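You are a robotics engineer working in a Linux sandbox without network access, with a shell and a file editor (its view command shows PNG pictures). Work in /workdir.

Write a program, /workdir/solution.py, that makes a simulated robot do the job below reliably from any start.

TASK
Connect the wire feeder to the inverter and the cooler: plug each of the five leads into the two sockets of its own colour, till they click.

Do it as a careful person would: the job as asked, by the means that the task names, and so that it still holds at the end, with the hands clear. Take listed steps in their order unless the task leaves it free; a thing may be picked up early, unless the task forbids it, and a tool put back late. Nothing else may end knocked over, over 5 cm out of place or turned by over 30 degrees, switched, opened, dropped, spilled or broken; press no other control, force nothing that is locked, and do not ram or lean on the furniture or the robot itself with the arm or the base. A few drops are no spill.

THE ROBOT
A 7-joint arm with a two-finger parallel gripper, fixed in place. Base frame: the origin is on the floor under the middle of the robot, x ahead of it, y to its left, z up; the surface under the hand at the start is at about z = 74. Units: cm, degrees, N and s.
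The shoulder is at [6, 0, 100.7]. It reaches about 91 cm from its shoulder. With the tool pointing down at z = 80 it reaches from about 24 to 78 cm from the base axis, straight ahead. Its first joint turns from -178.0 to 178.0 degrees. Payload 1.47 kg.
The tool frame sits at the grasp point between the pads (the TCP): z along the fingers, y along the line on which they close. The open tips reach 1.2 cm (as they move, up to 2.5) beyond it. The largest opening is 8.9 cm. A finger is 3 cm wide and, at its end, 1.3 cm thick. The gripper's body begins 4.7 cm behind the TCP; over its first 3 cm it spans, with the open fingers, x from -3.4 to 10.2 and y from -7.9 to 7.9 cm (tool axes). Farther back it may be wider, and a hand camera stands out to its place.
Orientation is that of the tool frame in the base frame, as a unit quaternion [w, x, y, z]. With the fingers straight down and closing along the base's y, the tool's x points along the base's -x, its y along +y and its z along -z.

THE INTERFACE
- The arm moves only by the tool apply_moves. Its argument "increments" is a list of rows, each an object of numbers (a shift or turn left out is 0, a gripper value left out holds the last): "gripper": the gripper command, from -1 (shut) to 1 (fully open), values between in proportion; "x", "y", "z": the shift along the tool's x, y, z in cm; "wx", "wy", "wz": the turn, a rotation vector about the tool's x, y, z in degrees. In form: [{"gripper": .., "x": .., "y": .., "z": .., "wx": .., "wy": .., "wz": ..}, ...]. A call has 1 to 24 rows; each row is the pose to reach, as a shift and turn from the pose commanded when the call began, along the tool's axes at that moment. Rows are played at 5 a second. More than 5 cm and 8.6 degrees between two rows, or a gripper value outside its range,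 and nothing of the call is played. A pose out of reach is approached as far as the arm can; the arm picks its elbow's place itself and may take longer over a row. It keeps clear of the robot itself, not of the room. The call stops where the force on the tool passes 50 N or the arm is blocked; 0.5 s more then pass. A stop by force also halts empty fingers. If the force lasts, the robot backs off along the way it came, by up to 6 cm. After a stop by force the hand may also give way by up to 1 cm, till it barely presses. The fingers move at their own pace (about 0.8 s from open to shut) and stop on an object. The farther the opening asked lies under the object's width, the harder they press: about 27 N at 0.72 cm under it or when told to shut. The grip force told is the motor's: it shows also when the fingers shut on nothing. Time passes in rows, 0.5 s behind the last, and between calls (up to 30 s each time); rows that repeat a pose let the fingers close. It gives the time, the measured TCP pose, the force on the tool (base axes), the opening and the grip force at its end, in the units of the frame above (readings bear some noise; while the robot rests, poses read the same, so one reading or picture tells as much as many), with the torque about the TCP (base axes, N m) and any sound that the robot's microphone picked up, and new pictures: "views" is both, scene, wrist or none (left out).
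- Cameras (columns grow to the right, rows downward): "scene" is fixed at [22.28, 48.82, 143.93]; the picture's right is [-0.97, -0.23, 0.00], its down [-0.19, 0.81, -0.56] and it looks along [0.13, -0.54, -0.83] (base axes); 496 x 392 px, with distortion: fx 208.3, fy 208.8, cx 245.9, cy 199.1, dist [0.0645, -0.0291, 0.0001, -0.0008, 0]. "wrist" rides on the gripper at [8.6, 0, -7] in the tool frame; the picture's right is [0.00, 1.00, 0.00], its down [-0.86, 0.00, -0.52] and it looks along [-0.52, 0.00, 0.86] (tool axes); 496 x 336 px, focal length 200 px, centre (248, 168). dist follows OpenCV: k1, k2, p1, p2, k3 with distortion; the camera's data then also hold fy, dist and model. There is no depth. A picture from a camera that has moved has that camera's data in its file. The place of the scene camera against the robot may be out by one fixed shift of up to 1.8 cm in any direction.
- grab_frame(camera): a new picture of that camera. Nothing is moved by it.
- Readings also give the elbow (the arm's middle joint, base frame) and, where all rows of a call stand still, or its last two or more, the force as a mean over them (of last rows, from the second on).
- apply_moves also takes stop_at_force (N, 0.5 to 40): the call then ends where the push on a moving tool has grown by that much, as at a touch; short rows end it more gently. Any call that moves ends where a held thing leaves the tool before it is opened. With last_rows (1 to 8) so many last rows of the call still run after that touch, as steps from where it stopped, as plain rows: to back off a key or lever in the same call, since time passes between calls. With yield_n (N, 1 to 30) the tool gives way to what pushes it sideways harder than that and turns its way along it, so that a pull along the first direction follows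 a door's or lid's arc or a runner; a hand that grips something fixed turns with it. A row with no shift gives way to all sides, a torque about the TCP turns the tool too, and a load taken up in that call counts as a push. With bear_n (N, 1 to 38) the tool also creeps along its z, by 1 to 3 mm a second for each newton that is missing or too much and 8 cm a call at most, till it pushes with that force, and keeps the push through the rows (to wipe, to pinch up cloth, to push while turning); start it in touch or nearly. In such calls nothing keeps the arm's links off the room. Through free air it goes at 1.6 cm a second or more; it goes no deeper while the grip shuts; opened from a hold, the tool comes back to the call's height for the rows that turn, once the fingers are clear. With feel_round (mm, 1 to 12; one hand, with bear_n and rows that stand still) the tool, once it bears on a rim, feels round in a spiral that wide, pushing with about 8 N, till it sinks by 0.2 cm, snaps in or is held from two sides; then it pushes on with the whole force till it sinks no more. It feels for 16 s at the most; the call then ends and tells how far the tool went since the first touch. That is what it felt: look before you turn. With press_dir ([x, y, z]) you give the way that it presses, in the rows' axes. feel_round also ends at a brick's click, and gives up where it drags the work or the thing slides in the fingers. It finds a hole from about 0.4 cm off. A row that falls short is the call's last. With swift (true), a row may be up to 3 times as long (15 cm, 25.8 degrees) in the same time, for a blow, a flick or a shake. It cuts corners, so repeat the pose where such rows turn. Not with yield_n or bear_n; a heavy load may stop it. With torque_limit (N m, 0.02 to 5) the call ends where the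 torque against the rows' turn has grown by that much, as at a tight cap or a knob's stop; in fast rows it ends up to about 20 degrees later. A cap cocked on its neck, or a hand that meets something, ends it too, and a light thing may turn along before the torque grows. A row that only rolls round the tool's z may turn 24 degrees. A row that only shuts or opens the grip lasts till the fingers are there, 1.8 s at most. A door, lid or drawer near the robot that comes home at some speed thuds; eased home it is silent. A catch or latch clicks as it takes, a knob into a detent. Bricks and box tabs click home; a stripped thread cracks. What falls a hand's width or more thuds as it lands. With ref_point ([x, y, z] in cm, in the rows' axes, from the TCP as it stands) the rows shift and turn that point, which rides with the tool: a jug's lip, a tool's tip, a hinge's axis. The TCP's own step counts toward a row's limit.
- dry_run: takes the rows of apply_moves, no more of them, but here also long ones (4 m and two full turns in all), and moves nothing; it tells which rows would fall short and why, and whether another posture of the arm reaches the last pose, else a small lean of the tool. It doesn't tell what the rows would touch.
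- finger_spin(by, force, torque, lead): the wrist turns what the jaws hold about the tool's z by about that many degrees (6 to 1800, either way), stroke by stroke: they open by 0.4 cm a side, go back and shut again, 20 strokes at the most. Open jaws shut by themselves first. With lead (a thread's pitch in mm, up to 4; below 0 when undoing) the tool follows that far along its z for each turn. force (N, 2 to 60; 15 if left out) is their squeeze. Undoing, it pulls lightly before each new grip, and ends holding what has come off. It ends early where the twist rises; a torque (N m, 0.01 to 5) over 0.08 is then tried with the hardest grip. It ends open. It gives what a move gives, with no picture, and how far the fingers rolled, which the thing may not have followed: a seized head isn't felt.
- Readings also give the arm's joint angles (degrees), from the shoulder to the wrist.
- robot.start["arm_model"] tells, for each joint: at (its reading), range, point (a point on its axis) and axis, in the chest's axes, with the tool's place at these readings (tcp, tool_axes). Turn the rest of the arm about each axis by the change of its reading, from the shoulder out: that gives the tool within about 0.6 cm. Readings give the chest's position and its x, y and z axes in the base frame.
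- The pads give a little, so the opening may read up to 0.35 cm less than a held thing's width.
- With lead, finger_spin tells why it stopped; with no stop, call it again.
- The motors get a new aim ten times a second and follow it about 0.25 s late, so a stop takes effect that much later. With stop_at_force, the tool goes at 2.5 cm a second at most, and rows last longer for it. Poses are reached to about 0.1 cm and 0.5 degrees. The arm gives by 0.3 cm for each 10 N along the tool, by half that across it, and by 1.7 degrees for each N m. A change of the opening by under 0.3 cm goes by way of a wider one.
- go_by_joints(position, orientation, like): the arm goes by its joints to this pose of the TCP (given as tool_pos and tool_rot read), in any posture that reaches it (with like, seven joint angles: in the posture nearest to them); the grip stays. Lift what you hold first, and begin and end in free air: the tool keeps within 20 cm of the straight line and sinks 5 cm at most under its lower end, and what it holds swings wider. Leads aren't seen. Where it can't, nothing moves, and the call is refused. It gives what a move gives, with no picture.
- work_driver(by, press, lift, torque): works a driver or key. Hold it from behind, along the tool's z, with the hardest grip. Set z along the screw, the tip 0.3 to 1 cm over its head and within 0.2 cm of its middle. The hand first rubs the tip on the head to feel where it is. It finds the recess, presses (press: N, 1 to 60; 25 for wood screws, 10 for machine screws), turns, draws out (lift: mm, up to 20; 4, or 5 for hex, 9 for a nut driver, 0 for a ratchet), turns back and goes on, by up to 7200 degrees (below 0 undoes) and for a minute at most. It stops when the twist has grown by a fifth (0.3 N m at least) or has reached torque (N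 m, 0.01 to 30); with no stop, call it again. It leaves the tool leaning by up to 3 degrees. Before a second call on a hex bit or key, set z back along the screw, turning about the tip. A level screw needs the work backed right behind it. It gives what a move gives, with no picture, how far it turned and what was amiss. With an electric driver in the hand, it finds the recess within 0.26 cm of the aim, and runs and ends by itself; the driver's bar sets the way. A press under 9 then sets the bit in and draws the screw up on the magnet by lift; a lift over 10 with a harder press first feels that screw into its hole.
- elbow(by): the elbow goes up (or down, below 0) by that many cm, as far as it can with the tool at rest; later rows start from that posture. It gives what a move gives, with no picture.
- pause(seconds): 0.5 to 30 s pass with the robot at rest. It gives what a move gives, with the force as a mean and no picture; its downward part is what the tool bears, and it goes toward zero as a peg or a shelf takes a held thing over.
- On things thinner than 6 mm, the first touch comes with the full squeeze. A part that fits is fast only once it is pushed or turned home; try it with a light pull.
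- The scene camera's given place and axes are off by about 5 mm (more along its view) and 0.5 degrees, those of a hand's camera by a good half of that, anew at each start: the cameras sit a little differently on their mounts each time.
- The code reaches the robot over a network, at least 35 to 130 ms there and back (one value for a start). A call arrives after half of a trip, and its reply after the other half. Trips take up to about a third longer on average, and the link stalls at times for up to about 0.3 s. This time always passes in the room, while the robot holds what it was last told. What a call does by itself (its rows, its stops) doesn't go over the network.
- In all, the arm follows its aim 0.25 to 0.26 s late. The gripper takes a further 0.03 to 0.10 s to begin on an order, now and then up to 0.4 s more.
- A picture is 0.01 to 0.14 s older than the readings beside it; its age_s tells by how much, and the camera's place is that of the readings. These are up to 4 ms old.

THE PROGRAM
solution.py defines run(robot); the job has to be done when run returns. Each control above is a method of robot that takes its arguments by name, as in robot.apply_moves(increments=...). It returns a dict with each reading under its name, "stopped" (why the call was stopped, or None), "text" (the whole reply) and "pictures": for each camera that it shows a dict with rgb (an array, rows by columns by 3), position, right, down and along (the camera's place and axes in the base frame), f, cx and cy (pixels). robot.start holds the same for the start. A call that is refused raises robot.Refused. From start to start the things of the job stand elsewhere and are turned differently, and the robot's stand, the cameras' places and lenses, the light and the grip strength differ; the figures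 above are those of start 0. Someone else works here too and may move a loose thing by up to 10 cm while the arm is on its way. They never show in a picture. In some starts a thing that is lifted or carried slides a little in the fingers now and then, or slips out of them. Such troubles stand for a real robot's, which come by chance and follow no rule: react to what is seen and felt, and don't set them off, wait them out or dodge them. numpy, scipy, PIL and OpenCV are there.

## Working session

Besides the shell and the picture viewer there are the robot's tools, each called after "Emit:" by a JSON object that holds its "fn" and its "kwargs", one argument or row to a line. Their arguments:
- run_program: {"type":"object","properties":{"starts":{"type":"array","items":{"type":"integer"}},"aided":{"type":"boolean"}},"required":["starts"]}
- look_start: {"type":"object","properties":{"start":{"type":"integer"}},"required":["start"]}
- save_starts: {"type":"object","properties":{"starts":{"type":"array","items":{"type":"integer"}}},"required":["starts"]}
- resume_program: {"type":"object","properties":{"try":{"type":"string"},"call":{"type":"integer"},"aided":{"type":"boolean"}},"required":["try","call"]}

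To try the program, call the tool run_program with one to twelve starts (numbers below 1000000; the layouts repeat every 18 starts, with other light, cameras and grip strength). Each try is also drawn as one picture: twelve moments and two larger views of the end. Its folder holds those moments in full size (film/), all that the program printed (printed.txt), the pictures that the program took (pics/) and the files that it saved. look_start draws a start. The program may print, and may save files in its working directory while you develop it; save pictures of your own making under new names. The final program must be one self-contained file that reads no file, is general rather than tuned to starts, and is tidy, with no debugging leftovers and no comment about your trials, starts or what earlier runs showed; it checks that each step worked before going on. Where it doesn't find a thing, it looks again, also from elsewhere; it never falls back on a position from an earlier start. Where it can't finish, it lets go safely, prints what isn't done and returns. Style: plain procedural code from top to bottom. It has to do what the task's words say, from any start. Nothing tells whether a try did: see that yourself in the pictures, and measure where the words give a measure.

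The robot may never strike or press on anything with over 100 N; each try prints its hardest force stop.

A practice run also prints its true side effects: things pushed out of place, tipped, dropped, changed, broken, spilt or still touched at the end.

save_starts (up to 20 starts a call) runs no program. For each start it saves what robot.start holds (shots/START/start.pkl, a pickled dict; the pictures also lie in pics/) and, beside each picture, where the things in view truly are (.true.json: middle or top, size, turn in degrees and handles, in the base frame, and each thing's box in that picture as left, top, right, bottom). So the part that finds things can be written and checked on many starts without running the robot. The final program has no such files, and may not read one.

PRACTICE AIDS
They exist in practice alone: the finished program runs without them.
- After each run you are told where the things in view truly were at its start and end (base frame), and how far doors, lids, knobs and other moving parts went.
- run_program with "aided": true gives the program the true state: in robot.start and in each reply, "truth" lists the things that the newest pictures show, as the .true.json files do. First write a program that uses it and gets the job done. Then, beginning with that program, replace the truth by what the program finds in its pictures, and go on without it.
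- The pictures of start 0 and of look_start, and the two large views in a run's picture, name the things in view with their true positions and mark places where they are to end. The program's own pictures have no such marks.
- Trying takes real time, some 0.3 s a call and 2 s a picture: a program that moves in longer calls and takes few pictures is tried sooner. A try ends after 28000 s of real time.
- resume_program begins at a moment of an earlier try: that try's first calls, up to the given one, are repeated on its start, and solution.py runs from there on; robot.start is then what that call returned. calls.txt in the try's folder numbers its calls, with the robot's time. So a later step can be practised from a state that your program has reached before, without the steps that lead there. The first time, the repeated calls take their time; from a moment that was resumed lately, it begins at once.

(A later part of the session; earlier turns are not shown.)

```bash
cd /workdir && cat src/a_head.py src/b_arm.py src/h_main.py src/dev.py
```

```text
"""Connect the wire feeder to the inverter and the cooler with the five coloured leads.

Units are cm, degrees and N. Points are in the base frame unless said otherwise.
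"""
from collections import Counter
from itertools import combinations, permutations, product
from types import SimpleNamespace

import cv2
import numpy as np
from scipy.optimize import least_squares
from scipy.spatial import cKDTree
from scipy.spatial.transform import Rotation

UP = np.array([0.0, 0.0, 1.0])

# The sockets from left to right, with their rough places along the machines' fronts.
SOCKETS = [("black", -31.0), ("yellow", -25.5), ("green", -20.0),
           ("black", -11.0), ("yellow", -5.5), ("green", 0.0), ("blue", 5.5), ("red", 11.0),
           ("blue", 21.2), ("red", 26.7)]
MACHINES = [(0, 1, 2), (3, 4, 5, 6, 7), (8, 9)]
SOCKET_HEIGHT = 5.0
DISC_RADIUS = 1.97
ROUGH_TABLE_Z = 74.0

# The leads, in the order in which they get least in each other's way.
COLOURS = ["black", "yellow", "green", "blue", "red"]
HUE = {"yellow": 44, "green": 138, "blue": 221, "red": 2}
EDGE_SATURATION = {"yellow": 0.44, "green": 0.27, "blue": 0.35, "red": 0.37}
PLUG_RADIUS = {"black": 1.1, "yellow": 0.9, "green": 0.84, "blue": 0.84, "red": 0.84}
CABLE_RADIUS = {"black": 0.42, "yellow": 0.27, "green": 0.35, "blue": 0.35, "red": 0.35}
HALF_BODY = 1.88
PIN_LENGTH = 1.2
FERRULE_LENGTH = 1.15
LEAD_LENGTH = 41.0

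# The hand.
FULL_OPENING = 8.9
TILT = 21.0


class Trouble(Exception):
    """A step didn't work; the text says why."""


# ---------------------------------------------------------------- geometry

def unit(v):
    return v / np.linalg.norm(v, axis=-1, keepdims=True)


def heading(yaw, pitch=0.0):
    a, b = np.radians(yaw), np.radians(pitch)
    return np.stack([np.cos(a) * np.cos(b), np.sin(a) * np.cos(b), np.sin(b) + 0 * a], axis=-1)


def yaw_of(v):
    return np.degrees(np.arctan2(v[..., 1], v[..., 0]))


def pitch_of(v):
    return np.degrees(np.arcsin(unit(v)[..., 2]))


def wrap(angle):
    return (angle + 180.0) % 360.0 - 180.0


def turn(rotation_vector):
    return cv2.Rodrigues(np.radians(np.asarray(rotation_vector, float)))[0]


def swung(vectors, yaws):
    """Vectors turned about the vertical by each of these angles."""
    return np.array([vectors @ turn(yaw * UP).T for yaw in yaws])


def turn_between(axes_from, axes_to):
    """The rotation vector from one frame to another, in the first one's axes."""
    return np.degrees(Rotation.from_matrix(axes_from.T @ axes_to).as_rotvec())


def tool_axes(yaw, tilt):
    """Fingers down and leaning by tilt towards yaw, with the camera behind them."""
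    x, z = -heading(yaw, tilt), heading(yaw, tilt - 90.0)
    return np.column_stack([x, np.cross(z, x), z])


def bench_point(job, side, out, height):
    """The point so far right of the feeder's middle, out from the fronts and over the table."""
    side, out, height = (np.asarray(v, float)[..., None] for v in (side, out, height))
    return job.origin + side * job.right - out * job.inward + height * UP


def bench_coords(job, points):
    d = points - job.origin
    return d @ job.right, -d @ job.inward, d[..., 2]


def set_bench(job, origin, yaw):
    job.origin, job.yaw = np.asarray(origin, float), float(yaw)
    job.inward, job.right = heading(yaw), heading(yaw - 90.0)


# ---------------------------------------------------------------- the arm
# With the camera on the robot's side of the hand, the last joint is near one end of its range
# or the other. "Wind" (+1 or -1) is the end in use; changing it takes almost a full turn.

def forward(job, joints):
    """The tool's place and axes, and each joint's axis and place, at these joint angles."""
    model = job.arm
    axes, shift = np.eye(3), np.zeros(3)
    spins, pivots = [], []
    for axis, point, rest, angle in zip(model["axis"], model["point"], model["at"], joints):
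        spins.append(axes @ axis)
        pivots.append(axes @ point + shift)
        step = turn(np.multiply(axis, angle - rest))
        shift = shift + axes @ (point - step @ point)
        axes = axes @ step
    return (axes @ model["tcp"] + shift + job.chest, axes @ np.transpose(model["tool_axes"]),
            np.array(spins), np.array(pivots) + job.chest)


def azimuth(job, place):
    return yaw_of(place - job.shoulder)


def posture(job, place, axes, wind):
    """Joint angles for a pose, elbow high and far from the limits, and the strain in them."""
    low, high = np.array(job.arm["range"]).T
    toward = azimuth(job, place)
    twist = wrap(yaw_of(axes[:, 1]) - 90.0 - toward)
    swing = wind * np.clip(25.0 - wind * twist, 0.0, 50.0)
    joints = np.array([toward + swing, 25.0, -swing, 120.0, wind * 20.0 + swing, 35.0,
                       wind * min(180.0 - wind * twist, 150.0)])
    for k in range(60):
        at, at_axes, spins, pivots = forward(job, joints)
        error = np.r_[(place - at) / 30.0, cv2.Rodrigues(axes @ at_axes.T)[0].ravel()]
        jacobian = np.vstack([np.cross(spins, at - pivots).T / 30.0, spins.T])
        inverse = jacobian.T @ np.linalg.inv(jacobian @ jacobian.T + 1e-3 * np.eye(6))
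        wish = 0.5 * (np.clip((low + 30 - joints) / 30, 0, None) ** 2
                      - np.clip((joints - high + 30) / 30, 0, None) ** 2)
        wish[:3] += np.cross(spins[:3], pivots[3] - pivots[:3])[:, 2] / 300.0
        step = inverse @ error + (k < 50) * (wish - inverse @ jacobian @ wish)
        step *= 0.2 / max(np.abs(step).max(), 0.2)
        joints = np.clip(joints + np.degrees(step), low + 4, high - 4)
    if np.abs(error).max() > 0.004:
        return joints, np.inf
    return joints, max(0.0, 25.0 - min((joints - low).min(), (high - joints).min()))


def take_reading(job, reply):
    w, x, y, z = reply["tool_rot"]
    job.reply = reply
    job.place = np.array(reply["tool_pos"], float)
    job.axes = Rotation.from_quat([x, y, z, w]).as_matrix()
    job.force = np.array(reply.get("mean force", reply["wrist_force"]), float)
    job.wind = 1 if reply["joint angles"][6] > 0 else -1
    job.heard.update(str(reply.get("heard") or "").replace(",", " ").split())


def grip_command(opening):
    return float(np.clip(2.0 * opening / FULL_OPENING - 1.0, -1.0, 1.0))


def rows_along(job, poses, step=4.5, degrees=8.0):
    """Rows that lead in straight lines from the present pose through these poses."""
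    rows, place, axes = [], job.place, job.axes
    for next_place, next_axes in poses:
        swing = turn_between(axes, next_axes)
        count = int(max(np.linalg.norm(next_place - place) / step,
                        np.linalg.norm(swing) / degrees)) + 1
        for part in np.arange(1, count + 1) / count:
            shift = job.axes.T @ (place + part * (next_place - place) - job.place)
            spin = turn_between(job.axes, axes @ turn(part * swing))
            rows.append(dict(zip(("x", "y", "z", "wx", "wy", "wz"), map(float, np.r_[shift, spin]))))
        place, axes = next_place, next_axes
    return rows


def play(job, rows, **options):
    """Play rows; True if they ran to their end."""
    take_reading(job, job.robot.apply_moves(increments=rows, **options))
    return not job.reply["stopped"] and "out of reach" not in job.reply["text"]


def move(job, place, axes, step=4.5, opening=None, **options):
    """Move the tool in a straight line; True if it got there."""
    while True:
        rows = rows_along(job, [(place, axes)], step)
        if opening is not None:
            rows[0]["gripper"] = grip_command(opening)
        if len(rows) <= 24:
            return play(job, rows, **options)
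        if not play(job, rows[:24], **options):
            return False


def feel_along(job, place, axes, force):
    """Move gently, till this force lasts against the tool; True if it got there."""
    for count in range(8):
        before, borne = job.place, np.linalg.norm(job.force) if count else 0.0
        if move(job, place, axes, step=2.0, stop_at_force=max(force - 0.7 * borne, 2.5)):
            return True
        stuck = np.linalg.norm(job.place - before) < 0.25
        if lost_hold(job):
            break
        if job.reply["stopped"]:
            play(job, 3 * (rows_along(job, [(place, axes)], 0.5, 3.0)[:1] if stuck else [{}]))
            if np.linalg.norm(job.force) > 0.85 * force or lost_hold(job):
                break
        elif stuck and not lower_elbow(job):
            break
    return False


def lower_elbow(job):
    """Lower the elbow, which may let the arm reach further; False if it hardly moves."""
    before = job.reply["elbow"][2]
    try:
        take_reading(job, job.robot.elbow(by=-4.0))
    except job.robot.Refused:
        pass
    return job.reply["elbow"][2] < before - 0.5


def pressing(job):
    return np.linalg.norm(job.force) > 3.5


def lost_hold(job):
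    return "left the tool" in str(job.reply["stopped"])


def within_reach(job, poses):
    rows = rows_along(job, poses, step=100.0, degrees=45.0)
    return "fall short" not in job.robot.dry_run(increments=rows)["text"]


def set_fingers(job, opening):
    play(job, [{"gripper": grip_command(opening)}])


def go_by_joints(job, place, axes, wind):
    """Go to a pose in an easy posture; False if the robot finds no way there."""
    x, y, z, w = Rotation.from_matrix(axes).as_quat()
    joints, _ = posture(job, place, axes, wind)
    try:
        take_reading(job, job.robot.go_by_joints(
            position=place.tolist(), orientation=[float(v) for v in (w, x, y, z)], like=joints.tolist()))
    except job.robot.Refused:
        return False
    return True


def home_pose(job, toward, wind, radius=32.0, height=36.0):
    """A pose near the robot and higher than the machines."""
    place = job.shoulder + radius * heading(toward)
    place[2] = job.origin[2] + height
    return place, tool_axes(toward + 20.0 * wind, 5.0)


def rewind(job, toward, wind):
    """Sort out the arm's posture, high over the bench, for work in this direction."""
    here = azimuth(job, job.place)
    for here, there, radius, height in ((here, toward, 32, 36), (here, here, 40, 44),
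                                        (job.yaw, job.yaw, 46, 44), (job.yaw - 20, job.yaw, 36, 40)):
        if not move(job, *home_pose(job, here, job.wind, radius, height)) and job.place[2] < job.origin[2] + 20.0:
            move(job, job.place + UP * (job.origin[2] + 24.0 - job.place[2]), job.axes)
        if go_by_joints(job, *home_pose(job, there, wind, radius, height), wind):
            if there != toward:
                move(job, *home_pose(job, toward, wind))
            return
    raise Trouble("the arm can't change its posture")


def travel(job, place, axes, wind, **options):
    """Take the empty hand through free air to a pose, changing posture first if need be."""
    if wind != job.wind or not within_reach(job, [(place, axes)]):
        rewind(job, azimuth(job, place), wind)
    return move(job, place, axes, **options)


# ---------------------------------------------------------------- the job

MOST_ROUNDS = 40


def survey(job, count):
    """What lies on the bench; if plugs are missing, looked at again from elsewhere."""
    scene = read_scene(job, take_views(job, SURVEY), COLOURS)
    if sum(map(len, scene.plugs.values())) + len(job.plugged) < len(SOCKETS):
        poses = np.add(SECOND_LOOK, (2.0 * (count % 3 - 1), 0, count % 2, 0))
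        scene = read_scene(job, scene.views + take_views(job, poses), COLOURS)
    return scene


def connect_leads(job):
    """Look, deal with one plug, and look again, until all are seen to be in."""
    task = True
    for count in range(MOST_ROUNDS):
        try:
            if "pop" in job.heard or task is None or len(job.plugged) == len(SOCKETS):
                check_sockets(job)
                if len(job.plugged) == len(SOCKETS) and "pop" not in job.heard:
                    return
            scene = survey(job, count)
            task = choose_task(job, scene)
            if task is None:
                raise Trouble("no loose plug is in sight")
            job.setbacks[task.plug.colour] += 1
            work_on(job, scene.views, task)
            job.setbacks[task.plug.colour] = max(job.setbacks[task.plug.colour] - 1, 0)
        except Trouble as trouble:
            print(f"Going on after a setback: {trouble}.")


def run(robot):
    job = SimpleNamespace(robot=robot, arm=robot.start["arm_model"], chest=np.array(robot.start["chest position"]),
                          mount=np.zeros(6), heard=set(), plugged=set(), table_end=None, failed_grasps=[],
                          setbacks=Counter(), put_off=Counter(), snags=Counter(),
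                          tried_spots={colour: [] for colour in COLOURS})
    job.shoulder = job.chest + job.arm["point"][0]
    set_bench(job, ROUGH_TABLE_Z * UP, 0.0)
    take_reading(job, robot.start)
    try:
        find_sockets(job)
        connect_leads(job)
    except Trouble as trouble:
        print(f"Stopping: {trouble}.")
    missing = [SOCKETS[k][0] for k in range(len(SOCKETS)) if k not in job.plugged]
    print("Not plugged in: " + ", ".join(missing) + "." if missing else "All ten plugs clicked in.")


# ---- development wrapper
import pickle, time, traceback, zlib
np.set_printoptions(precision=1, suppress=True, linewidth=200)
DUMP, LOGF, VIEWS, JOB = [], open('log.txt', 'w'), [], []
def log(*a):
    print('%6.1f' % (JOB[0].reply['clock'] if JOB else 0), *a, file=LOGF, flush=True)
def bc(p): return np.array(bench_coords(JOB[0], np.asarray(p, float)))
def pl(p): return '%s %s y%.0f p%.0f s%.2f f%.2f n%d' % (p.colour, bc(p.centre), wrap(yaw_of(p.direction) - JOB[0].yaw), pitch_of(p.direction), p.score, p.fit, len(p.cable))
def gr(g): return 'None' if g is None else 'cost %.1f wind %d open %.1f body %d roll %s at %s' % (g.cost, g.wind, g.opening, g.on_body, getattr(g, 'roll', None), bc(g.place)) + ' back %.1f' % g.back
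def wrap_fn(name, after=None, before=None):
    old = globals()[name]
    def new(*a, **k):
        if before: before(*a, **k)
        try:
            r = old(*a, **k)
        except Trouble as t:
            if name in ('work_on', 'check_sockets'): log('!! TROUBLE', t)
            raise
        if after: after(r, *a, **k)
        return r
    globals()[name] = new
def _view(v, job, reply):
    if not JOB: JOB.append(job)
    v.truth = reply.get('truth'); v.n = len(VIEWS)
    VIEWS.append({**{k: x for k, x in vars(v).items() if k in ('focal','centre','given_place','given_axes','tool_place','tool_axes','opening','truth')}, 'png': cv2.imencode('.png', v.rgb)[1], 'clock': reply['clock']})
wrap_fn('make_view', _view)
def _scene(s, job, views, colours):
    DUMP.append(dict(clock=job.reply['clock'], colours=list(colours), views=[v.n for v in views], call=CALLS[0],
        job=pickle.loads(pickle.dumps({k: v for k, v in vars(job).items() if k not in ('robot', 'reply')}))))
    log('scene', len(DUMP) - 1, 'call', CALLS[0], 'pics', [v.n for v in views], 'plugged', sorted(job.plugged))
    T = {(t['name'], tuple(t['centre'])): t for v in views for t in (v.truth or []) if 'plug' in t['name']}
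    for c, ps in s.plugs.items():
        if len(ps) < len(free_sockets(job, c)): log('    MISSING', c)
        for p in ps:
            ts = [t for t in T.values() if t['name'] == c + ' plug']; e = ''
            if ts:
                t = min(ts, key=lambda t: np.linalg.norm(t['centre'] - p.centre)); d = p.centre - t['centre']
                err = np.r_[d @ p.direction, d @ np.cross(UP, p.direction), d[2], (yaw_of(p.direction) - t['yaw']) % 180 - 90, abs(pitch_of(p.direction)) - abs(t['tilt'] - 90)]
                e = 'err %s' % err
                if np.abs(err[:3]).max() > .45 or np.abs(err[3:]).max() > 6: e += ' BAD'
            if len(colours) == 1 or 'BAD' in e: log('   ', pl(p), e)
wrap_fn('read_scene', _scene)
wrap_fn('work_on', before=lambda job, views, task: log('== work', pl(task.plug), '-> socket', task.socket, 'cost %.1f' % task.cost, 'loops', task.loops, 'TRAP' * bool(trap(job, task))))
wrap_fn('plug_in', before=lambda job, task, g: log('  plug_in', gr(g)))
def mv(m):
    h = holding(m.grasp, m.grasp.place, m.grasp.axes)
    return gr(m.grasp) + ' total %.1f to %s y%.0f' % (m.cost, bc(m.place + m.axes @ h.centre), wrap(yaw_of(m.axes @ h.direction) - JOB[0].yaw))
wrap_fn('move_plug', before=lambda job, ms: log('  shifting', mv(ms[0]) if ms else None, '| next', ['%.0f%s' % (m.cost, 'cb'[m.grasp.on_body]) for m in ms[1:6]]))
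wrap_fn('lay_down', before=lambda job, m: log('  lay at', bc(m.place)))
wrap_fn('standing_out', lambda p, job, views, s: log('  socket', s, s in job.plugged, '%.1f' % p))
wrap_fn('plug_in_anew', before=lambda job, views, s, e: log('  PRESS', s))
wrap_fn('approach', lambda r, *a: r or log('  approach: out of reach'))
wrap_fn('take', lambda r, job, g: log('  took', job.reply['grip_width'], 'firm', r[1], 'lean %.0f' % r[0].lean, 'short %.2f' % ((g.place - job.place) @ g.axes[:, 2])))
wrap_fn('push_home', lambda r, job, g, held, socket: log('  pushed', r, 'tip err', np.round(np.array([job.right, job.inward, UP]) @ (job.place + job.axes @ held.tip - job.sockets[socket]), 2).tolist()))
_print = print
def print(*a, **k): _print(*a, **k) if 'file' in k else log('PRINT', *a)
CALLS, TRACK = [0], []
def _reading(r, job, reply):
    CALLS[0] += 1
    TRACK.append((reply['clock'], reply['tool_pos'], reply['joint angles'], reply['wrist_force'], reply['grip_width']))
    if JOB and not (reply.get('heard') == 'snap' and 'sank' in str(reply.get('stopped'))) and (reply.get('stopped') or reply.get('heard') or 'out of reach' in reply.get('text', '')):
        log('     .', str(reply.get('stopped'))[:70], reply.get('heard') or '', 'REACH' * ('out of reach' in reply['text']), bc(job.place), 'F', reply['wrist_force'], 'w', reply['grip_width'], *([np.round(reply['joint angles']).astype(int).tolist()] if 'out of reach' in reply['text'] else []))
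wrap_fn('take_reading', _reading)
_run = run
def run(robot):
    try:
        _run(robot)
    except Exception:
        log(traceback.format_exc()); raise
    finally:
        log('END plugged', sorted(JOB[0].plugged))
        pickle.dump(dict(track=TRACK, scenes=DUMP, views=VIEWS, job={k: v for k, v in vars(JOB[0]).items() if k not in ('robot', 'reply')}), open('dump.pkl', 'wb'))
```

```bash
cd /workdir && cat src/f_plan.py
```

```text
# ---------------------------------------------------------------- looking over the bench
# The views are given as side, out, height and tilt of the tool.

SURVEY = [(-24, 12, 21, -6), (-9, 21, 21, 8), (9, 11, 22, -8), (25, 20, 21, 5)]
SECOND_LOOK = [(-28, 20, 17, -5), (-16, 11, 17, -8), (0, 22, 17, 0), (15, 19, 17, -10), (29, 12, 17, -8)]
SOCKET_CHECK = [(side, 9, 18, 15) for side in (-27, -16, -3, 11, 24)]


def take_views(job, poses):
    """Labelled pictures from these poses, beginning at the end nearer to the hand."""
    views = []
    if 2 * bench_coords(job, job.place)[0] > poses[0][0] + poses[-1][0]:
        poses = poses[::-1]
    for side, out, height, tilt in poses:
        place = bench_point(job, side, out, height)
        yaw = job.yaw + max(0.0, wrap(azimuth(job, place) - job.yaw))
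        views.append(look_from(job, place, tool_axes(yaw, tilt), 1))
    if job.table_end is None:
        measure_table(job, views)
    for view in views:
        label_view(job, view)
    return views


def close_views(job, point):
    """Pictures of one spot from its left, the robot's side and its right."""
    side, out, _ = bench_coords(job, point)
    side, out = np.clip(side, -25.0, 28.0), np.clip(out, 10.0, 18.0)
    return take_views(job, [(side - 8, out + 1, 14, -4), (side, min(out + 6, 21), 13, 15), (side + 8, out + 1, 14, -4)])


def sockets_of(colour):
    return [k for k, (name, _) in enumerate(SOCKETS) if name == colour]


def free_sockets(job, colour):
    return [k for k in sockets_of(colour) if k not in job.plugged]


def read_scene(job, views, colours):
    """What lies on the bench, and the loose plugs of these colours."""
    hull = carve(job, views, (-50.0, job.table_end + 1.0), (0.0, job.table_depth + 1.0))
    plugs = {colour: find_plugs(job, views, hull, colour, len(free_sockets(job, colour)))
             for colour in colours if free_sockets(job, colour)}
    scene = SimpleNamespace(views=views, matter=hull.points[hull.sure], labels=hull.labels[hull.sure], plugs=plugs)
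    for plug in sum(plugs.values(), []):
        plug.obstacles, plug.covers = obstacles(scene, plug), covering(scene, plug)
    return scene


# ---------------------------------------------------------------- planning grasps
# A cost of 1 is about as bad as a finger's edge brushing a cable, 10 as landing squarely on one.

# The room left between the fingers beside a plug, and how far off its middle they may come down.
FINGER_GAPS = ((1.1, 0.0), (1.1, -0.25), (1.1, 0.25), (0.7, 0.0))


def distance_to_path(points, path):
    """Each point's distance from a line through the path's points."""
    starts, steps = path[:-1], np.diff(path, axis=0)
    offsets = points[:, None] - starts
    share = np.clip((offsets * steps).sum(axis=-1) / np.maximum((steps ** 2).sum(axis=-1), 1e-9), 0, 1)
    return np.linalg.norm(offsets - share[..., None] * steps, axis=-1).min(axis=1)


def outline_mask(view, plug):
    """The pixels that a plug and its own end of the cable cover, with a margin."""
    mask = np.zeros(view.labels.shape, np.uint8)
    along = np.linspace(-HALF_BODY + 0.4, HALF_BODY - 0.4, 9)[:, None]
    cable = np.vstack([plug.centre + (HALF_BODY + PIN_LENGTH) * plug.direction, plug.centre, plug.cable])
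    cable = np.concatenate([np.linspace(a, b, 5) for a, b in zip(cable, cable[1:])])
    for points, radius in ((plug.centre + along * plug.direction, PLUG_RADIUS[plug.colour] + 0.35),
                           (cable, CABLE_RADIUS[plug.colour] + 0.35)):
        for pixel, depth in zip(*project(view, points)):
            if depth > 3.0:
                cv2.circle(mask, tuple(int(v + 1.5) for v in pixel), int(radius * view.focal / depth), 1, -1)
    return mask > 0


def obstacles(scene, plug):
    """The matter that is neither this plug, nor its own end of the cable, nor merely hidden behind them."""
    points, own = scene.matter, scene.labels == label_of(plug.colour)
    along = (points - plug.centre) @ plug.direction
    beside = np.linalg.norm(np.cross(points - plug.centre, plug.direction), axis=1)
    body = (np.abs(along) < HALF_BODY + 0.6) & (beside < PLUG_RADIUS[plug.colour] + np.where(own, 0.6, 0.25))
    ends = (np.abs(along) < HALF_BODY + 1.6) & (beside < 0.8)
    cable = distance_to_path(points, np.vstack([plug.centre, plug.cable])) < np.where(own, 0.95, 0.55)
    sightings = 0
    for view in scene.views:
        index, _ = pixel_index(view, points)
        seen = view.labels.ravel()[index]
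        sightings += (seen != HIDDEN) & (~outline_mask(view, plug).ravel()[index] | (~own & (seen == scene.labels)))
    return points[~(body | ends | cable) & (sightings >= 2)]


def strands(points):
    """Those points that form long runs, as a lead does and a ferrule, a pin or a shadow doesn't."""
    if not len(points):
        return points
    cells = tuple(((points[:, :2] - points[:, :2].min(axis=0)) / 0.6).astype(int).T)
    image = np.zeros(np.max(cells, axis=1) + 1, np.uint8)
    image[cells] = 1
    _, parts, boxes, _ = cv2.connectedComponentsWithStats(image)
    return points[(0.6 * np.hypot(boxes[:, 2], boxes[:, 3]) > 9.5)[parts[cells]]]


def covering(scene, plug):
    """Where other leads lie over a plug or its cable: their matter, and how far behind the plug's middle."""
    path = np.vstack([plug.centre + HALF_BODY * plug.direction, plug.cable])
    marks = np.r_[-HALF_BODY, HALF_BODY + FERRULE_LENGTH + np.arange(len(plug.cable))]
    backs = np.arange(marks[0], marks[-1], 0.2)
    points = np.column_stack([np.interp(backs, marks, column) for column in path.T])
    ways, seen = unit(np.gradient(points, axis=0)), []
    for view in scene.views:
        across = unit(np.cross(ways, view.place - points))[:, None] * np.linspace(-0.6, 0.6, 9)[:, None]
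        seen.append(view.labels.ravel()[pixel_index(view, points[:, None] + across)[0]])
    seen, crossings = np.array(seen), []
    broken = ((seen == label_of(plug.colour)).sum(axis=2) < 5.0 * CABLE_RADIUS[plug.colour]) & (backs > marks[1] + 0.4)
    for colour in set(COLOURS) - {plug.colour}:
        matter = strands(scene.matter[scene.labels == label_of(colour)])
        gaps = np.linalg.norm(points[:, None, :2] - matter[:, :2], axis=2)
        overlaid = broken & ((seen == label_of(colour)).sum(axis=2) >= 3)
        for k in np.flatnonzero((gaps < 0.3).any(axis=1))[::-1]:
            above = matter[gaps[k] < 0.3, 2].mean() - points[k, 2]
            near = np.abs(backs - backs[k]) < max(0.6, above) + 0.5
            covered = overlaid[:, near].any(axis=1)
            in_sight = covered | (seen[:, near] != HIDDEN).all(axis=(1, 2))
            if above > 0.5 if backs[k] < marks[1] + 0.4 else covered.sum() >= max(2, 0.65 * in_sight.sum()):
                crossings.append(SimpleNamespace(colour=colour, matter=matter, back=backs[k], point=points[k], way=ways[k]))
                break
    return crossings


def around(points, centre, within):
    return points[np.linalg.norm(points - centre, axis=1) < within]


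def hand_depths(points, place, axes, opening):
    """How deep points lie in the way of the fingers, and of the rest of the hand, as it comes down."""
    x, y, z = ((points - place) @ axes).T
    from_tip, beside = finger_reach(opening) - z, np.abs(y) - opening / 2.0
    fingers = np.minimum.reduce([1.7 - np.abs(x), 1.5 - beside, from_tip + 0.1])
    knuckles = np.minimum(1.9 - np.abs(x), np.interp(from_tip, (0, 2.5, 4.5, 7), (-3.5, 0, 2.8, 4)) - np.abs(beside))
    camera = np.minimum.reduce([x - 5.0, 10.6 - x, 3.0 - np.abs(y), -5.8 - z])
    return fingers, np.maximum(knuckles, camera)


def clash(points, place, axes, opening):
    """The cost of what is in the hand's way."""
    fingers, rest = hand_depths(points, place, axes, opening)
    return np.clip(fingers / 0.6, 0, 1).sum() / 3.0 + np.clip(rest / 0.6, 0, 1).sum() / 25.0


def hand_is_clear(job, place, axes, opening):
    """Whether the hand keeps off the machines, the seated plugs and the things left of the leads."""
    wide = opening / 2.0 + 1.4
    corners = np.vstack([box_corners((-1.5, 1.5), (-wide, wide), (2.5,)), box_corners((-2, 2), (-7, 7), (-4.7,)),
                         box_corners((-3.4,), (-4.5, 4.5), (-4.7,)), box_corners((-5.5,), (-2, 2), (-8,)),
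                         box_corners((10.2,), (-3, 3), (-6.3, -10)), box_corners((-6, 6), (-5, 5), (-25,))])
    side, out, height = bench_coords(job, place + corners @ axes.T)
    if out.min() < 0.3 or (side + 0.3 * height).min() < -42.5 or height[4:].min() < 1.5:
        return False
    seated = job.sockets[sorted(job.plugged), None] - np.array([[0.5], [1.7], [2.9]]) * job.inward
    return np.max(hand_depths(seated.reshape(-1, 3), place, axes, opening), initial=-9.0) < -1.2


def backed_off(job, place, axes):
    """The place back along the tool at which the fingertips are over all the leads."""
    height = place[..., 2:] - job.origin[2]
    return place - axes[:, 2] * np.maximum(11.0 - height, 5.0) / -axes[2, 2]


def cramp(job, place, axes):
    """The cost of having to fold the arm tightly on the way down to a pose."""
    wrist = backed_off(job, place, axes) - 27.0 * axes[:, 2] - job.shoulder
    return np.maximum(22.5 - np.hypot(wrist[..., 0], wrist[..., 1]), 0.0) ** 2 / 2.0


def grip_pose(job, point, yaw, tilt):
    """The pose at which the pads take a point, as deep in the fingers as the table lets them."""
    axes = tool_axes(yaw, tilt)
    lowest = job.origin[2] + 0.16 + 1.5 * abs(axes[2, 0]) - 2.47 * axes[2, 2]
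    depth = np.clip((lowest - point[2]) / -axes[2, 2], 1.6, 2.3)
    place = point - depth * axes[:, 2]
    place[2] = max(place[2], lowest)
    return place, axes


def twist_left(job, point, yaw, wind):
    """How much further the wrist may turn with the hand at this point and heading."""
    allowed = np.interp(np.linalg.norm((point - job.shoulder)[..., :2], axis=-1), (40.0, 47.0), (0.0, 14.0))
    return wind * (wrap(yaw - job.yaw) + wrap(job.yaw - azimuth(job, point))) + allowed


def wrist_choices(job, point, yaw):
    """For each wind that can serve, by how much the hand must be askew to this heading."""
    left = {wind: twist_left(job, point, yaw, wind) for wind in (1, -1)}
    return [(wind, wind * max(0.0, -angle)) for wind, angle in left.items() if -28.0 < angle < 185.0]


def rate_grasp(job, points, point, yaw, tilt, **grasp):
    """A grasp at this point with its cost, which is endless where the hand has no room."""
    grasp = SimpleNamespace(**grasp)
    grasp.place, grasp.axes = grip_pose(job, point, yaw, tilt)
    grasp.cost += clash(points, grasp.place, grasp.axes, grasp.opening)
    grasp.cost += 2.5 * np.log1p(cramp(job, grasp.place, grasp.axes) / 2.5)
    grasp.cost += 8.0 * sum(np.linalg.norm(grasp.place - failed) < 1.0 for failed in job.failed_grasps)
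    if not hand_is_clear(job, grasp.place, grasp.axes, grasp.opening):
        grasp.cost = np.inf
    return grasp


def by_cost(choices):
    """The possible ones of these choices, the cheapest first."""
    return sorted((choice for choice in choices if choice.cost < np.inf), key=lambda choice: choice.cost)


def plug_grasps(job, plug, backs, leans, facings=(1,)):
    """The best way for each wind to grip a plug, so far behind its middle and leaning so much to it."""
    points, grasps, width = around(plug.obstacles, plug.centre, 16.0), [], 2 * PLUG_RADIUS[plug.colour]
    for facing in facings:
        yaw, pitch = yaw_of(facing * plug.direction), pitch_of(facing * plug.direction)
        for wind, askew in wrist_choices(job, plug.centre, yaw):
            grasps += by_cost(
                rate_grasp(job, points, plug.centre - back * plug.direction + aside * heading(yaw + 90.0),
                           yaw + askew, lean + pitch, plug=plug, wind=wind, width=width, on_body=True,
                           back=back, backward=yaw_of(-plug.direction), opening=width + gap + abs(askew) / 15.0,
                           cost=(0.8 * (back - 0.6) ** 2 + 6 * max(0.0, back - 1.3) + 2 * abs(aside)
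                                 + 2 * (1.1 - gap) + abs(lean - leans[0]) / 15 + abs(askew) / 8))
                for back, lean, (gap, aside) in product(backs, leans, FINGER_GAPS))[:1]
    return grasps


def cable_grasps(job, plug):
    """The best way to grip the cable at each point behind a plug."""
    points, grasps, width = plug.obstacles, [], 2 * CABLE_RADIUS[plug.colour]
    for k in range(1, len(plug.cable) - 2):
        backward = yaw_of(plug.cable[k + 1] - plug.cable[k - 1])
        grasps += by_cost(
            rate_grasp(job, points, plug.cable[k], yaw + askew, tilt, plug=plug, wind=wind, width=width,
                       on_body=False, back=HALF_BODY + FERRULE_LENGTH + k, backward=backward,
                       opening=width + 1.3 + abs(askew) / 15.0,
                       cost=3.0 + 0.1 * k + abs(askew) / 4 + tilt / 12 + abs(wrap(yaw - job.yaw)) / 90)
            for yaw, tilt in product((backward, backward + 180.0), (0.0, 12.0))
            for wind, askew in wrist_choices(job, plug.cable[k], yaw))[:1]
    return grasps


def holding(grasp, place, axes):
    """Where the plug is in the tool's frame once the fingers have shut at this pose."""
    centre, direction = (grasp.plug.centre - place) @ axes, grasp.plug.direction @ axes
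    if grasp.on_body:
        centre[1] = direction[1] = 0.0
    direction = unit(direction)
    return SimpleNamespace(centre=centre, direction=direction, tip=centre + (HALF_BODY + PIN_LENGTH) * direction,
                           lean=np.degrees(np.arctan2(direction[2], -direction[0])))


def socket_pose(job, held, socket, depth, roll, pitch=0.0):
    """The tool's pose with the held plug's pin so deep in a socket (below 0: before it)."""
    axes = turn(roll * job.inward) @ tool_axes(job.yaw, held.lean + pitch)
    return job.sockets[socket] + depth * job.inward - axes @ held.tip, axes


def socket_roll(job, socket, wind):
    """The roll about the plug that keeps the last joint in range at a socket, and its cost."""
    twist = wind * wrap(job.yaw - azimuth(job, job.sockets[socket]))
    roll = np.clip(0.8 * (6.0 - twist), 0.0, 22.0)
    return wind * roll, roll / 10 + max(0.0, -16.0 - twist) / 3 if twist > -29.0 else np.inf


def plugging_grasps(job, plug, socket):
    """The grasps with which a plug can go into a socket, the cheapest first."""
    grasps = plug_grasps(job, plug, (0.25, 0.6, 1.0, 1.35, 1.7), (TILT, TILT + 8))
    for grasp in grasps:
        grasp.roll, cost = socket_roll(job, socket, grasp.wind)
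        grasp.cost += cost + max(abs(wrap(yaw_of(plug.direction) - job.yaw)) - 120.0, 0.0) / 15
    return by_cost(grasps)


# ---------------------------------------------------------------- keeping clear of the loops
# A lead with both plugs in hangs over the table as a loop. A plug left under it is hard to get
# at, and one lifted up through it to a socket outside would tie the two leads together.

def loop_path(job, colour):
    """Roughly where a lead's loop hangs, seen from above."""
    left, right = (SOCKETS[k][1] for k in sockets_of(colour))
    angles = np.linspace(0.0, np.pi, 13)
    across = (1.0 - np.sign(np.cos(angles)) * np.abs(np.cos(angles)) ** 1.4) / 2.0
    return bench_point(job, left + (right - left) * np.r_[0, across, 1], np.r_[0, 3 + 16 * np.sin(angles), 0], 0.0)


def inside_loop(job, colour, points):
    left, right = (SOCKETS[k][1] for k in sockets_of(colour))
    side, out, _ = bench_coords(job, points)
    return np.abs(2 * side - left - right) < (right - left) * (1 - np.clip((out - 3) / 16, 0, 1) ** 2) ** 0.7


def closed_loops(job):
    return [colour for colour in COLOURS if not free_sockets(job, colour)]


def hindrance(job, loops, socket, centres, directions):
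    """The cost of plugs for this socket lying inside or under these loops; more, the deeper in they lie."""
    cost = np.zeros(len(centres))
    for colour in loops:
        left, right = sockets_of(colour)
        gap = distance_to_path((centres - 1.2 * directions)[:, :2], loop_path(job, colour)[:, :2])
        cost = np.maximum.reduce([cost, 12.0 * np.clip((4.8 - gap) / 2.0, 0, 1),
                                  inside_loop(job, colour, centres) * (1.5 if left < socket < right else 14.0)])
    return cost * (1.0 + np.clip((21.0 - bench_coords(job, centres)[1]) / 25.0, 0, 1))


def trap(job, task):
    """The farthest place at which a lead over this plug's would be caught on the way to the socket, or None."""
    way = np.array([task.plug.centre, job.sockets[task.socket] - 5.0 * job.inward, job.sockets[task.socket]])
    return max((cover for cover in task.plug.covers
                if cover.back < HALF_BODY or (distance_to_path(cover.matter[:, :2], way[:, :2]) < 0.6).sum() >= 4),
               key=lambda cover: cover.back, default=None)


def partner_sockets(job, plug):
    """The socket that the lead's other plug is in, as a list of one or none."""
    return job.plugged.intersection(sockets_of(plug.colour))


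def in_bounds(job, plug, centres):
    """Whether a plug may be laid at these places: in view, and not pulling at its partner's socket."""
    side, out, _ = bench_coords(job, centres)
    fine = (side > -37.0) & (side < job.table_end - 3.0) & (out > 6.5) & (out < 25.0)
    for socket in partner_sockets(job, plug):
        fine &= np.linalg.norm(centres - job.sockets[socket], axis=1) < 31.0
    return fine


def awkwardness(job, task, centre, yaw):
    """The cost of taking a plug to its socket from this place and heading."""
    near = around(task.plug.obstacles, centre, 9.0)
    place, axes = grip_pose(job, centre - heading(yaw), yaw, TILT)
    wrist = min(np.interp(twist_left(job, centre, yaw, wind), (-180, -32, -25, 0, 120, 240), (22, 9, 5, 0, 0, 8))
                + min(socket_roll(job, task.socket, wind)[1], 25.0) for wind in (1, -1))
    return (wrist + cramp(job, place, axes) + clash(near, place, axes, 5.0) / 2
            + clash(near, *grip_pose(job, centre + heading(yaw), yaw, 0.0), 0.0) / 2)


def tether(job, grasp, socket, centres):
    """For a plug whose partner is in this socket: how it turns when laid at these places, and their costs.

    It points away from the bend in its lead, and springs back unless it lies some way to one side.
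    """
    plug, bend = grasp.plug, job.sockets[socket] - 20.0 * job.inward
    turns = np.clip(wrap(yaw_of(centres - bend) - yaw_of(plug.centre - bend)), -70.0, 70.0)
    side, out, _ = bench_coords(job, centres)
    aside = np.abs(side - SOCKETS[socket][1])
    lacking = np.maximum(np.interp(out, (4, 8, 17, 22, 26), (17, 15, 14, 10, 8)) - aside, aside - 23.0)
    grips = np.vstack([centres + swung(grasp.place - plug.centre, turns), grasp.place])
    to_socket = job.sockets[socket] - HALF_BODY * job.inward - grips
    needed = np.linalg.norm(to_socket, axis=1) + np.abs(wrap(yaw_of(to_socket) - grasp.backward - np.r_[turns, 0])) / 19
    taut = needed[:-1] > max(LEAD_LENGTH - 2.5 - grasp.back, needed[-1])
    return turns, (lacking > 0) * (6.0 + 0.6 * lacking) + 40.0 * taut


def still_caught(grasp, cover, centres, turns):
    """The cost of a plug being still under a lead after it has been drawn to these places."""
    plug = grasp.plug
    path = np.vstack([np.outer(np.arange(-2.0, 4.0), plug.direction),
                      plug.cable[:max(int(cover.back), int(grasp.back), 1)] - plug.centre])
    gaps = cKDTree(cover.matter[:, :2]).query((centres[:, None] + swung(path, turns))[..., :2])[0]
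    return (gaps.min(axis=1) < 2.0) * (12.0 + 0.8 * np.maximum(3.5 - (centres - cover.point) @ cover.way, 0.0))


def best_move(job, task, grasp, lift):
    """Where best to lift a plug to with this grasp, or to draw it along the table: a list of one move or none."""
    plug, cover = grasp.plug, trap(job, task)
    sides, outs, most_turns = np.mgrid[-18:19:1.5, -18:19:1.5, 25:131:105].reshape(3, -1)
    shifts = bench_point(job, sides, outs, 0.0) - job.origin
    lengths, centres = np.linalg.norm(shifts, axis=1), plug.centre + shifts
    costs = np.abs(lengths - 3.0) / 5 + 40.0 * (~in_bounds(job, plug, centres) | (lengths < 2.0))
    costs += sum(4.0 * (np.linalg.norm(centres - spot, axis=1) < 4.0) for spot in job.tried_spots[plug.colour])
    spare = 6.0 + twist_left(job, grasp.place + shifts, yaw_of(grasp.axes[:, 1]) - 90.0, grasp.wind)
    if lift:
        centres[:, 2] = job.origin[2] + PLUG_RADIUS[plug.colour]
        turns = np.clip(wrap(job.yaw - yaw_of(plug.direction)), -most_turns, most_turns)
        turns = grasp.wind * np.maximum(grasp.wind * turns, -spare)
        costs += 16.0 * bool(cover)
    else:
        turns = np.zeros(len(shifts))
        costs += np.maximum(-shifts @ heading(grasp.backward), 0.0) * (0.5 + grasp.back / 10) + 40.0 * (lengths > 14.0)
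    # Part of a large turn springs back when the plug is let go.
    yaws = yaw_of(plug.direction) + turns - 0.3 * (turns - np.clip(turns, -25.0, 25.0))
    costs += np.maximum(np.abs(turns) - 25.0, 0.0) / 25
    for socket in partner_sockets(job, plug):
        turns, tethered = tether(job, grasp, socket, centres)
        yaws, costs = yaw_of(plug.direction) + turns, costs + tethered
    hindered = hindrance(job, closed_loops(job) + task.loops, task.socket, centres, heading(yaws))
    if cover and not lift:
        hindered = np.maximum(hindered, still_caught(grasp, cover, centres, turns))
    costs += hindered + np.abs(wrap(yaws - job.yaw)) / 30 + 40.0 * (spare + grasp.wind * turns < -0.1)
    held, best = holding(grasp, grasp.place, grasp.axes), SimpleNamespace(cost=np.inf)
    for k in np.argsort(costs)[:600]:
        if grasp.cost + costs[k] >= best.cost or costs[k] >= 40.0:
            break
        axes = turn(turns[k] * UP) @ grasp.axes
        place = centres[k] - axes @ held.centre
        if hand_is_clear(job, place, axes, grasp.opening):
            passed = [(place, axes)] if lift else [
                (grasp.place + part * (place - grasp.place) + 1.2 * UP, turn(part * turns[k] * UP) @ grasp.axes)
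                for part in (0.25, 0.5, 0.75, 1.0)]
            cost = (grasp.cost + costs[k] + awkwardness(job, task, centres[k], yaws[k]) + cramp(job, place, axes)
                    + max(clash(plug.obstacles, *pose, grasp.opening) for pose in passed) / 2)
            if cost < best.cost:
                best = SimpleNamespace(cost=cost, grasp=grasp, place=place, axes=axes, lift=lift, spot=centres[k])
    return by_cost([best])


def possible_moves(job, task):
    """Ways to move a plug to a better spot, the best first."""
    grasps = plug_grasps(job, task.plug, (-1.0, -0.4, 0.2, 0.8, 1.35), (0.0, -14.0, TILT), (1, -1))
    ways = [(grasp, True) for grasp in grasps]
    ways += [(grasp, False) for grasp in cable_grasps(job, task.plug) + grasps * bool(trap(job, task))]
    return by_cost(move for grasp, lift in ways if grasp.cost < 20.0 for move in best_move(job, task, grasp, lift))


# ---------------------------------------------------------------- choosing what to do next

def trailing_cost(job, socket, partner, partner_socket):
    """The cost of where a lead's other plug is dragged to, or pushed, when the first goes into this socket."""
    hand, (side, out, _) = np.sign(partner_socket - socket), bench_coords(job, partner.centre)
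    if hand * (side - SOCKETS[socket][1]) > 11.0:
        aside, out, yaw = 17.0, np.clip(6.0 + 0.55 * out, 9.0, 20.0), 60.0
    else:
        aside, out, yaw = 7.0, 4.0, 10.0
    centre = bench_point(job, [SOCKETS[socket][1] + hand * aside], out, 1.0)
    return hindrance(job, closed_loops(job), partner_socket, centre, heading(job.yaw - hand * yaw))[0] / 2.0


def pair_up(job, scene, colour):
    """A lead's loose plugs as tasks, each with its socket and the cost of what it does to its partner."""
    plugs, sockets = scene.plugs[colour], free_sockets(job, colour)
    if len(plugs) < 2:
        return [SimpleNamespace(plug=plug, socket=min(sockets, key=lambda k: np.linalg.norm(job.sockets[k] - plug.centre)),
                                cost=6.0 * (len(sockets) - 1), loops=[]) for plug in plugs]
    length = min(12, *(len(plug.cable) for plug in plugs))
    rightward = np.cross(plugs[0].direction + plugs[1].direction, UP)
    plugs, tasks = sorted(plugs, key=lambda plug: plug.cable[length - 1] @ rightward), []
    for this, other in ((0, 1), (1, 0)):
        crossing = (other - this) * (SOCKETS[sockets[this]][1] - bench_coords(job, plugs[other].centre)[0])
        cost = np.clip(6.0 + crossing, 0.0, 12.0) + trailing_cost(job, sockets[this], plugs[other], sockets[other])
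        tasks.append(SimpleNamespace(plug=plugs[this], socket=sockets[this], cost=cost, loops=[]))
    return tasks


def choose_task(job, scene):
    """The next plug to deal with, or None. If its task names loops, it is to be moved out of their way.

    The leads are done in the order that leaves the fewest plugs to be moved, but a loose lead
    that lies on another comes first, so that it isn't locked into that one's loop.
    """
    tasks = [task for colour in scene.plugs for task in pair_up(job, scene, colour)]
    colours = [colour for colour in COLOURS if scene.plugs.get(colour)]
    if not tasks:
        return None
    spots = bench_point(job, *np.mgrid[-36:36:1.5, 7:25:1.5].reshape(2, -1), 1.0)
    cramped = cramp(job, spots - job.inward + 2.0 * UP, tool_axes(job.yaw, TILT))
    for task in tasks:
        plug = task.plug
        task.cost += min([12.0] + [grasp.cost for grasp in plugging_grasps(job, plug, task.socket)
                                   if not trap(job, task)])
        effort = (3.5 + len(job.tried_spots[plug.colour]) + np.linalg.norm(spots - plug.centre, axis=1) / 4
                  + cramped + 30.0 * ~in_bounds(job, plug, spots))
        here, there = ({colour: hindrance(job, [colour], task.socket, centres, directions) for colour in COLOURS}
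                       for centres, directions in ((plug.centre[None], plug.direction), (spots, job.inward)))
        task.staying, task.leaving = {(): 0.0}, {(): np.inf}
        for count in range(1, len(colours)):
            for loops in combinations(sorted(colours), count):
                task.staying[loops] = max(here[colour][0] for colour in loops)
                task.leaving[loops] = (effort + np.max([there[c] for c in closed_loops(job) + list(loops)], axis=0)).min()

    def earlier(order, task):
        return tuple(sorted(order[:order.index(task.plug.colour)]))

    def order_cost(order):
        on_top = {cover.colour for plug in scene.plugs[order[0]] for cover in plug.covers}.intersection(colours)
        begun = len(free_sockets(job, order[0])) == 1
        return (min(task.cost for task in tasks if task.plug.colour == order[0]) / 2.0 + 2.0 * job.setbacks[order[0]]
                + (5.0 if on_top else -10.0 * begun) + 0.3 * COLOURS.index(order[0])
                + sum(min(task.staying[earlier(order, task)], task.leaving[earlier(order, task)]) for task in tasks))

    order = min(permutations(colours), key=order_cost)
    in_the_way = [task for task in tasks if task.plug.colour != order[0] and task.staying[order[:1]] > 3.0
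                  and task.leaving[earlier(order, task)] < task.staying[earlier(order, task)]]
    first = min((task for task in tasks if task.plug.colour == order[0]), key=lambda task: task.cost)
    finishing = first.cost < 8.0 and partner_sockets(job, first.plug)
    for task in by_cost(in_the_way):
        task.loops = list(earlier(order, task))
        if any(move.cost < (6.0 * move.lift if finishing else 22.0) for move in possible_moves(job, task)[:1]):
            return task
    return first
```

```bash
cd /workdir && cat src/g_work.py
```

```text
# ---------------------------------------------------------------- handling the plugs

CARRY_HEIGHT = 8.0


def over_bench(job, place, out, height):
    """A place, moved away from the fronts and up to be at least so far out and so high."""
    side, now_out, now_height = bench_coords(job, place)
    return bench_point(job, side, max(out, now_out), max(height, now_height))


def relax(job):
    """Give way until the tool hardly presses."""
    for _ in range(4):
        play(job, [{}] * 2)
        if not pressing(job):
            return
        play(job, rows_along(job, [(job.place + 0.03 * job.force, job.axes)]))


def withdraw(job, place):
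    """Raise the empty hand; if a loop has caught on it, give that slack and try again."""
    for _ in range(4):
        if feel_along(job, place, job.axes, 5.0) or not pressing(job):
            return
        slack = 3.0 * unit(job.force * (1, 1, 0) + 1e-6)
        feel_along(job, over_bench(job, job.place + slack - 5.0 * UP, 7.0, 6.0), job.axes, 5.0)
        place = np.r_[job.place[:2], place[2]]


def let_go(job, opening):
    """Open the fingers so far, then wider as they come off the lead, and take the hand away."""
    relax(job)
    set_fingers(job, opening)
    clear = backed_off(job, job.place, job.axes)
    if feel_along(job, job.place - 3.0 * job.axes[:, 2], job.axes, 5.0) and hand_is_clear(job, job.place, job.axes, opening + 3.0):
        set_fingers(job, opening + 3.0)
    withdraw(job, clear)
    set_fingers(job, FULL_OPENING)
    withdraw(job, over_bench(job, job.place, 12.0, 17.0))


def approach(job, grasp, later_poses):
    """Bring the hand over a grasp, in a posture that reaches it and these poses; False if none does."""
    hover = backed_off(job, grasp.place, grasp.axes)
    above = over_bench(job, hover, 12.0, 13.0)
    poses = [(hover, grasp.axes), (grasp.place, grasp.axes)] + later_poses
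    for second_try in (False, True):
        rewind(job, azimuth(job, above), grasp.wind)
        if second_try:
            go_by_joints(job, over_bench(job, hover, 20.0, 26.0), grasp.axes, grasp.wind)
        move(job, above, grasp.axes)
        if within_reach(job, poses):
            break
    else:
        return False
    move(job, hover, grasp.axes)
    play(job, [{}], views="wrist")
    view, plug = make_view(job, job.reply), grasp.plug
    label_view(job, view)
    if plug_scores([view], plug.colour, plug.centre[None], plug.direction[None])[0] < -0.15:
        move(job, above, grasp.axes)
        raise Trouble("it is no longer where it was")
    return True


def take(job, grasp):
    """Go down and grip; gives how the plug is held and whether firmly enough to plug it in."""
    set_fingers(job, grasp.opening)
    feel_along(job, grasp.place, grasp.axes, 6.0)
    short = (grasp.place - job.place) @ grasp.axes[:, 2]
    if short < 0.9:
        if short > 0.3:
            move(job, job.place - 0.15 * job.axes[:, 2], job.axes)
        set_fingers(job, 0.0)
        play(job, [{}] * 2)
    width = job.reply["grip_width"]
    if short >= 0.9 or not 0.4 * grasp.width < width < grasp.width + 0.5:
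        let_go(job, grasp.opening)
        job.failed_grasps.append(grasp.place)
        raise Trouble(f"no grip: the fingers stopped {short:.1f} cm short and {width:.1f} cm apart")
    return holding(grasp, job.place, job.axes), grasp.on_body and short < 0.45 and abs(width - grasp.width) < 0.3


def check_hold(job, grasp):
    if job.reply["grip_width"] < max(0.4 * grasp.width, grasp.width - 0.55) or lost_hold(job):
        let_go(job, grasp.opening)
        raise Trouble("it slipped out of the fingers")


def carry(job, grasp, poses, force):
    """Take the held lead through these poses; False if it snags."""
    for place, axes in poses:
        arrived = feel_along(job, place, axes, force)
        check_hold(job, grasp)
        if not arrived:
            return False
    return True


def lifted(job, place, axes, held, height=CARRY_HEIGHT):
    """This pose of the tool, raised to carry the held plug at this height."""
    return over_bench(job, place, 7.0, height - (axes @ held.centre)[2]), axes


def way_to_spot(job, move_, place, axes):
    """The poses from this one up, over what lies in between, and down to the end of a move."""
    grasp = move_.grasp
    if not move_.lift:
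        return [(place + 1.2 * UP, axes), (move_.place + 1.2 * UP, move_.axes), (move_.place, move_.axes)]
    points = grasp.plug.obstacles
    passed = points[distance_to_path(points[:, :2], np.array([place, move_.place])[:, :2]) < 4.5]
    height = np.clip(passed[:, 2].max(initial=0.0) - job.origin[2] + 2.0, 3.0, CARRY_HEIGHT)
    held = holding(grasp, grasp.place, grasp.axes)
    return [lifted(job, place, axes, held, height), lifted(job, move_.place, move_.axes, held, height),
            (move_.place, move_.axes)]


def lay_down(job, move_):
    """Take the held plug to the end of a move and let it go; if it snags, lay it down there."""
    poses = way_to_spot(job, move_, job.place, job.axes)
    place, axes = poses.pop()
    if not carry(job, move_.grasp, poses, force=5.5):
        job.failed_grasps.append(move_.grasp.place)
        place, axes = np.r_[job.place[:2], place[2]], job.axes
    carry(job, move_.grasp, [(place, axes)], force=4.0)
    let_go(job, move_.grasp.width + 2.2)


def push_home(job, grasp, held, socket):
    """Push the pin into the socket, feeling round for the hole; True once it has clicked."""
    for pitch, spiral in ((-1.0, 6.0), (-7.0, 9.0), (6.0, 9.0)):
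        if not carry(job, grasp, [socket_pose(job, held, socket, -0.6, grasp.roll, pitch)], force=8.0):
            if not pressing(job):
                break
            relax(job)
        job.heard.discard("snap")
        play(job, [{}] * 5, bear_n=22.0, feel_round=spiral, press_dir=(job.inward @ job.axes).tolist())
        if "snap" in job.heard:
            return True
        check_hold(job, grasp)
        relax(job)
        move(job, job.place - 1.8 * job.inward, job.axes, step=1.0)
    return False


def plug_in(job, task, grasp):
    """Take a plug to its socket and click it in; False if the arm doesn't reach all the way."""
    socket, held = task.socket, holding(grasp, grasp.place, grasp.axes)
    before_socket = lifted(job, *socket_pose(job, held, socket, -3.5, grasp.roll), held)
    way = [lifted(job, grasp.place, grasp.axes, held), before_socket]
    if np.linalg.norm(grasp.plug.centre - job.sockets[socket]) < 4.5:
        way = []
    if not approach(job, grasp, way + [socket_pose(job, held, socket, 2.0, grasp.roll)]):
        return False
    held, firm = take(job, grasp)
    # A lead that has snagged before is drawn a little harder each time, to make it slide free.
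    pull = min(6.5 + 3.0 * job.snags[task.plug.colour], 16.0) if way else 16.0
    if not firm:
        job.failed_grasps.append(grasp.place)
        why = "the grip is poor"
    elif not carry(job, grasp, way + [socket_pose(job, held, socket, -1.5, grasp.roll)], pull):
        job.snags[task.plug.colour] += 1
        why = "the lead is held back on the way"
    elif not push_home(job, grasp, held, socket):
        why = "it doesn't click"
    else:
        job.plugged.add(socket)
        let_go(job, grasp.width + 1.2)
        return True
    back = SimpleNamespace(grasp=grasp, place=grasp.place, axes=grasp.axes, lift=True)
    lay_down(job, (best_move(job, task, grasp, True) + [back])[0])
    raise Trouble(why)


def move_plug(job, moves):
    """Move a plug to where it is out of the way and easy to take up, by the best move that is within reach."""
    for move_ in moves[:3]:
        grasp = move_.grasp
        if approach(job, grasp, way_to_spot(job, move_, grasp.place, grasp.axes)):
            job.tried_spots[grasp.plug.colour].append(move_.spot)
            take(job, grasp)
            return lay_down(job, move_)
        job.failed_grasps.append(grasp.place)
    raise Trouble("the hand can't get at it")


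def work_on(job, views, task):
    """Look closely at a plug, then plug it in or, if it lies badly and that can be helped, move it."""
    colour = task.plug.colour
    scene = read_scene(job, views + close_views(job, task.plug.centre), [colour])
    again = [plug for plug in scene.plugs[colour] if np.linalg.norm(plug.centre - task.plug.centre) < 2.0]
    if again:
        task.plug = again[0]
    elif job.setbacks[colour] < 3:
        raise Trouble("it isn't there at a closer look")
    moves = possible_moves(job, task)
    if again and not task.loops:
        limit = np.clip(moves[0].cost - 6.0 if moves else np.inf, 7.0, 16.0) + 3.0 * job.put_off[colour]
        for grasp in plugging_grasps(job, task.plug, task.socket):
            if grasp.cost + 12.0 * bool(trap(job, task)) < limit and plug_in(job, task, grasp):
                job.setbacks[colour] = job.put_off[colour] = job.snags[colour] = 0
                job.tried_spots[colour] = []
                return
        job.put_off[colour] += 1
    move_plug(job, moves)


def plug_in_anew(job, views, socket, extent):
    """Draw back a plug that hangs in its socket and stands out so far, and click it in."""
    colour = SOCKETS[socket][0]
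    slipped = np.clip(extent - 1.4 - 2.0 * PLUG_RADIUS[colour], 0.0, 2.0)
    plug = SimpleNamespace(colour=colour, direction=job.inward, covers=[],
                           centre=job.sockets[socket] - (HALF_BODY + slipped) * job.inward)
    plug.cable = trace_cable(job, views, colour, plug.centre, plug.direction)
    plug.obstacles = obstacles(read_scene(job, views, []), plug)
    task = SimpleNamespace(plug=plug, socket=socket, loops=[])
    return any(plug_in(job, task, grasp) for grasp in plugging_grasps(job, plug, socket))


def check_sockets(job):
    """Look at every socket. Strike off those whose plugs are out, and redo any that is half in."""
    popped = "pop" in job.heard
    job.heard.discard("pop")
    views = take_views(job, SOCKET_CHECK)
    extents = [standing_out(job, views, socket) for socket in range(len(SOCKETS))]
    for socket in sorted(job.plugged):
        colour = SOCKETS[socket][0]
        if not extents[socket] or (popped and extents[socket] > 2.1 + 2.0 * PLUG_RADIUS[colour]):
            print(f"A {colour} plug has come out of its socket.")
            job.plugged.remove(socket)
    for socket in np.flatnonzero(extents):
        if socket not in job.plugged:
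            plug_in_anew(job, views, int(socket), extents[socket])
```

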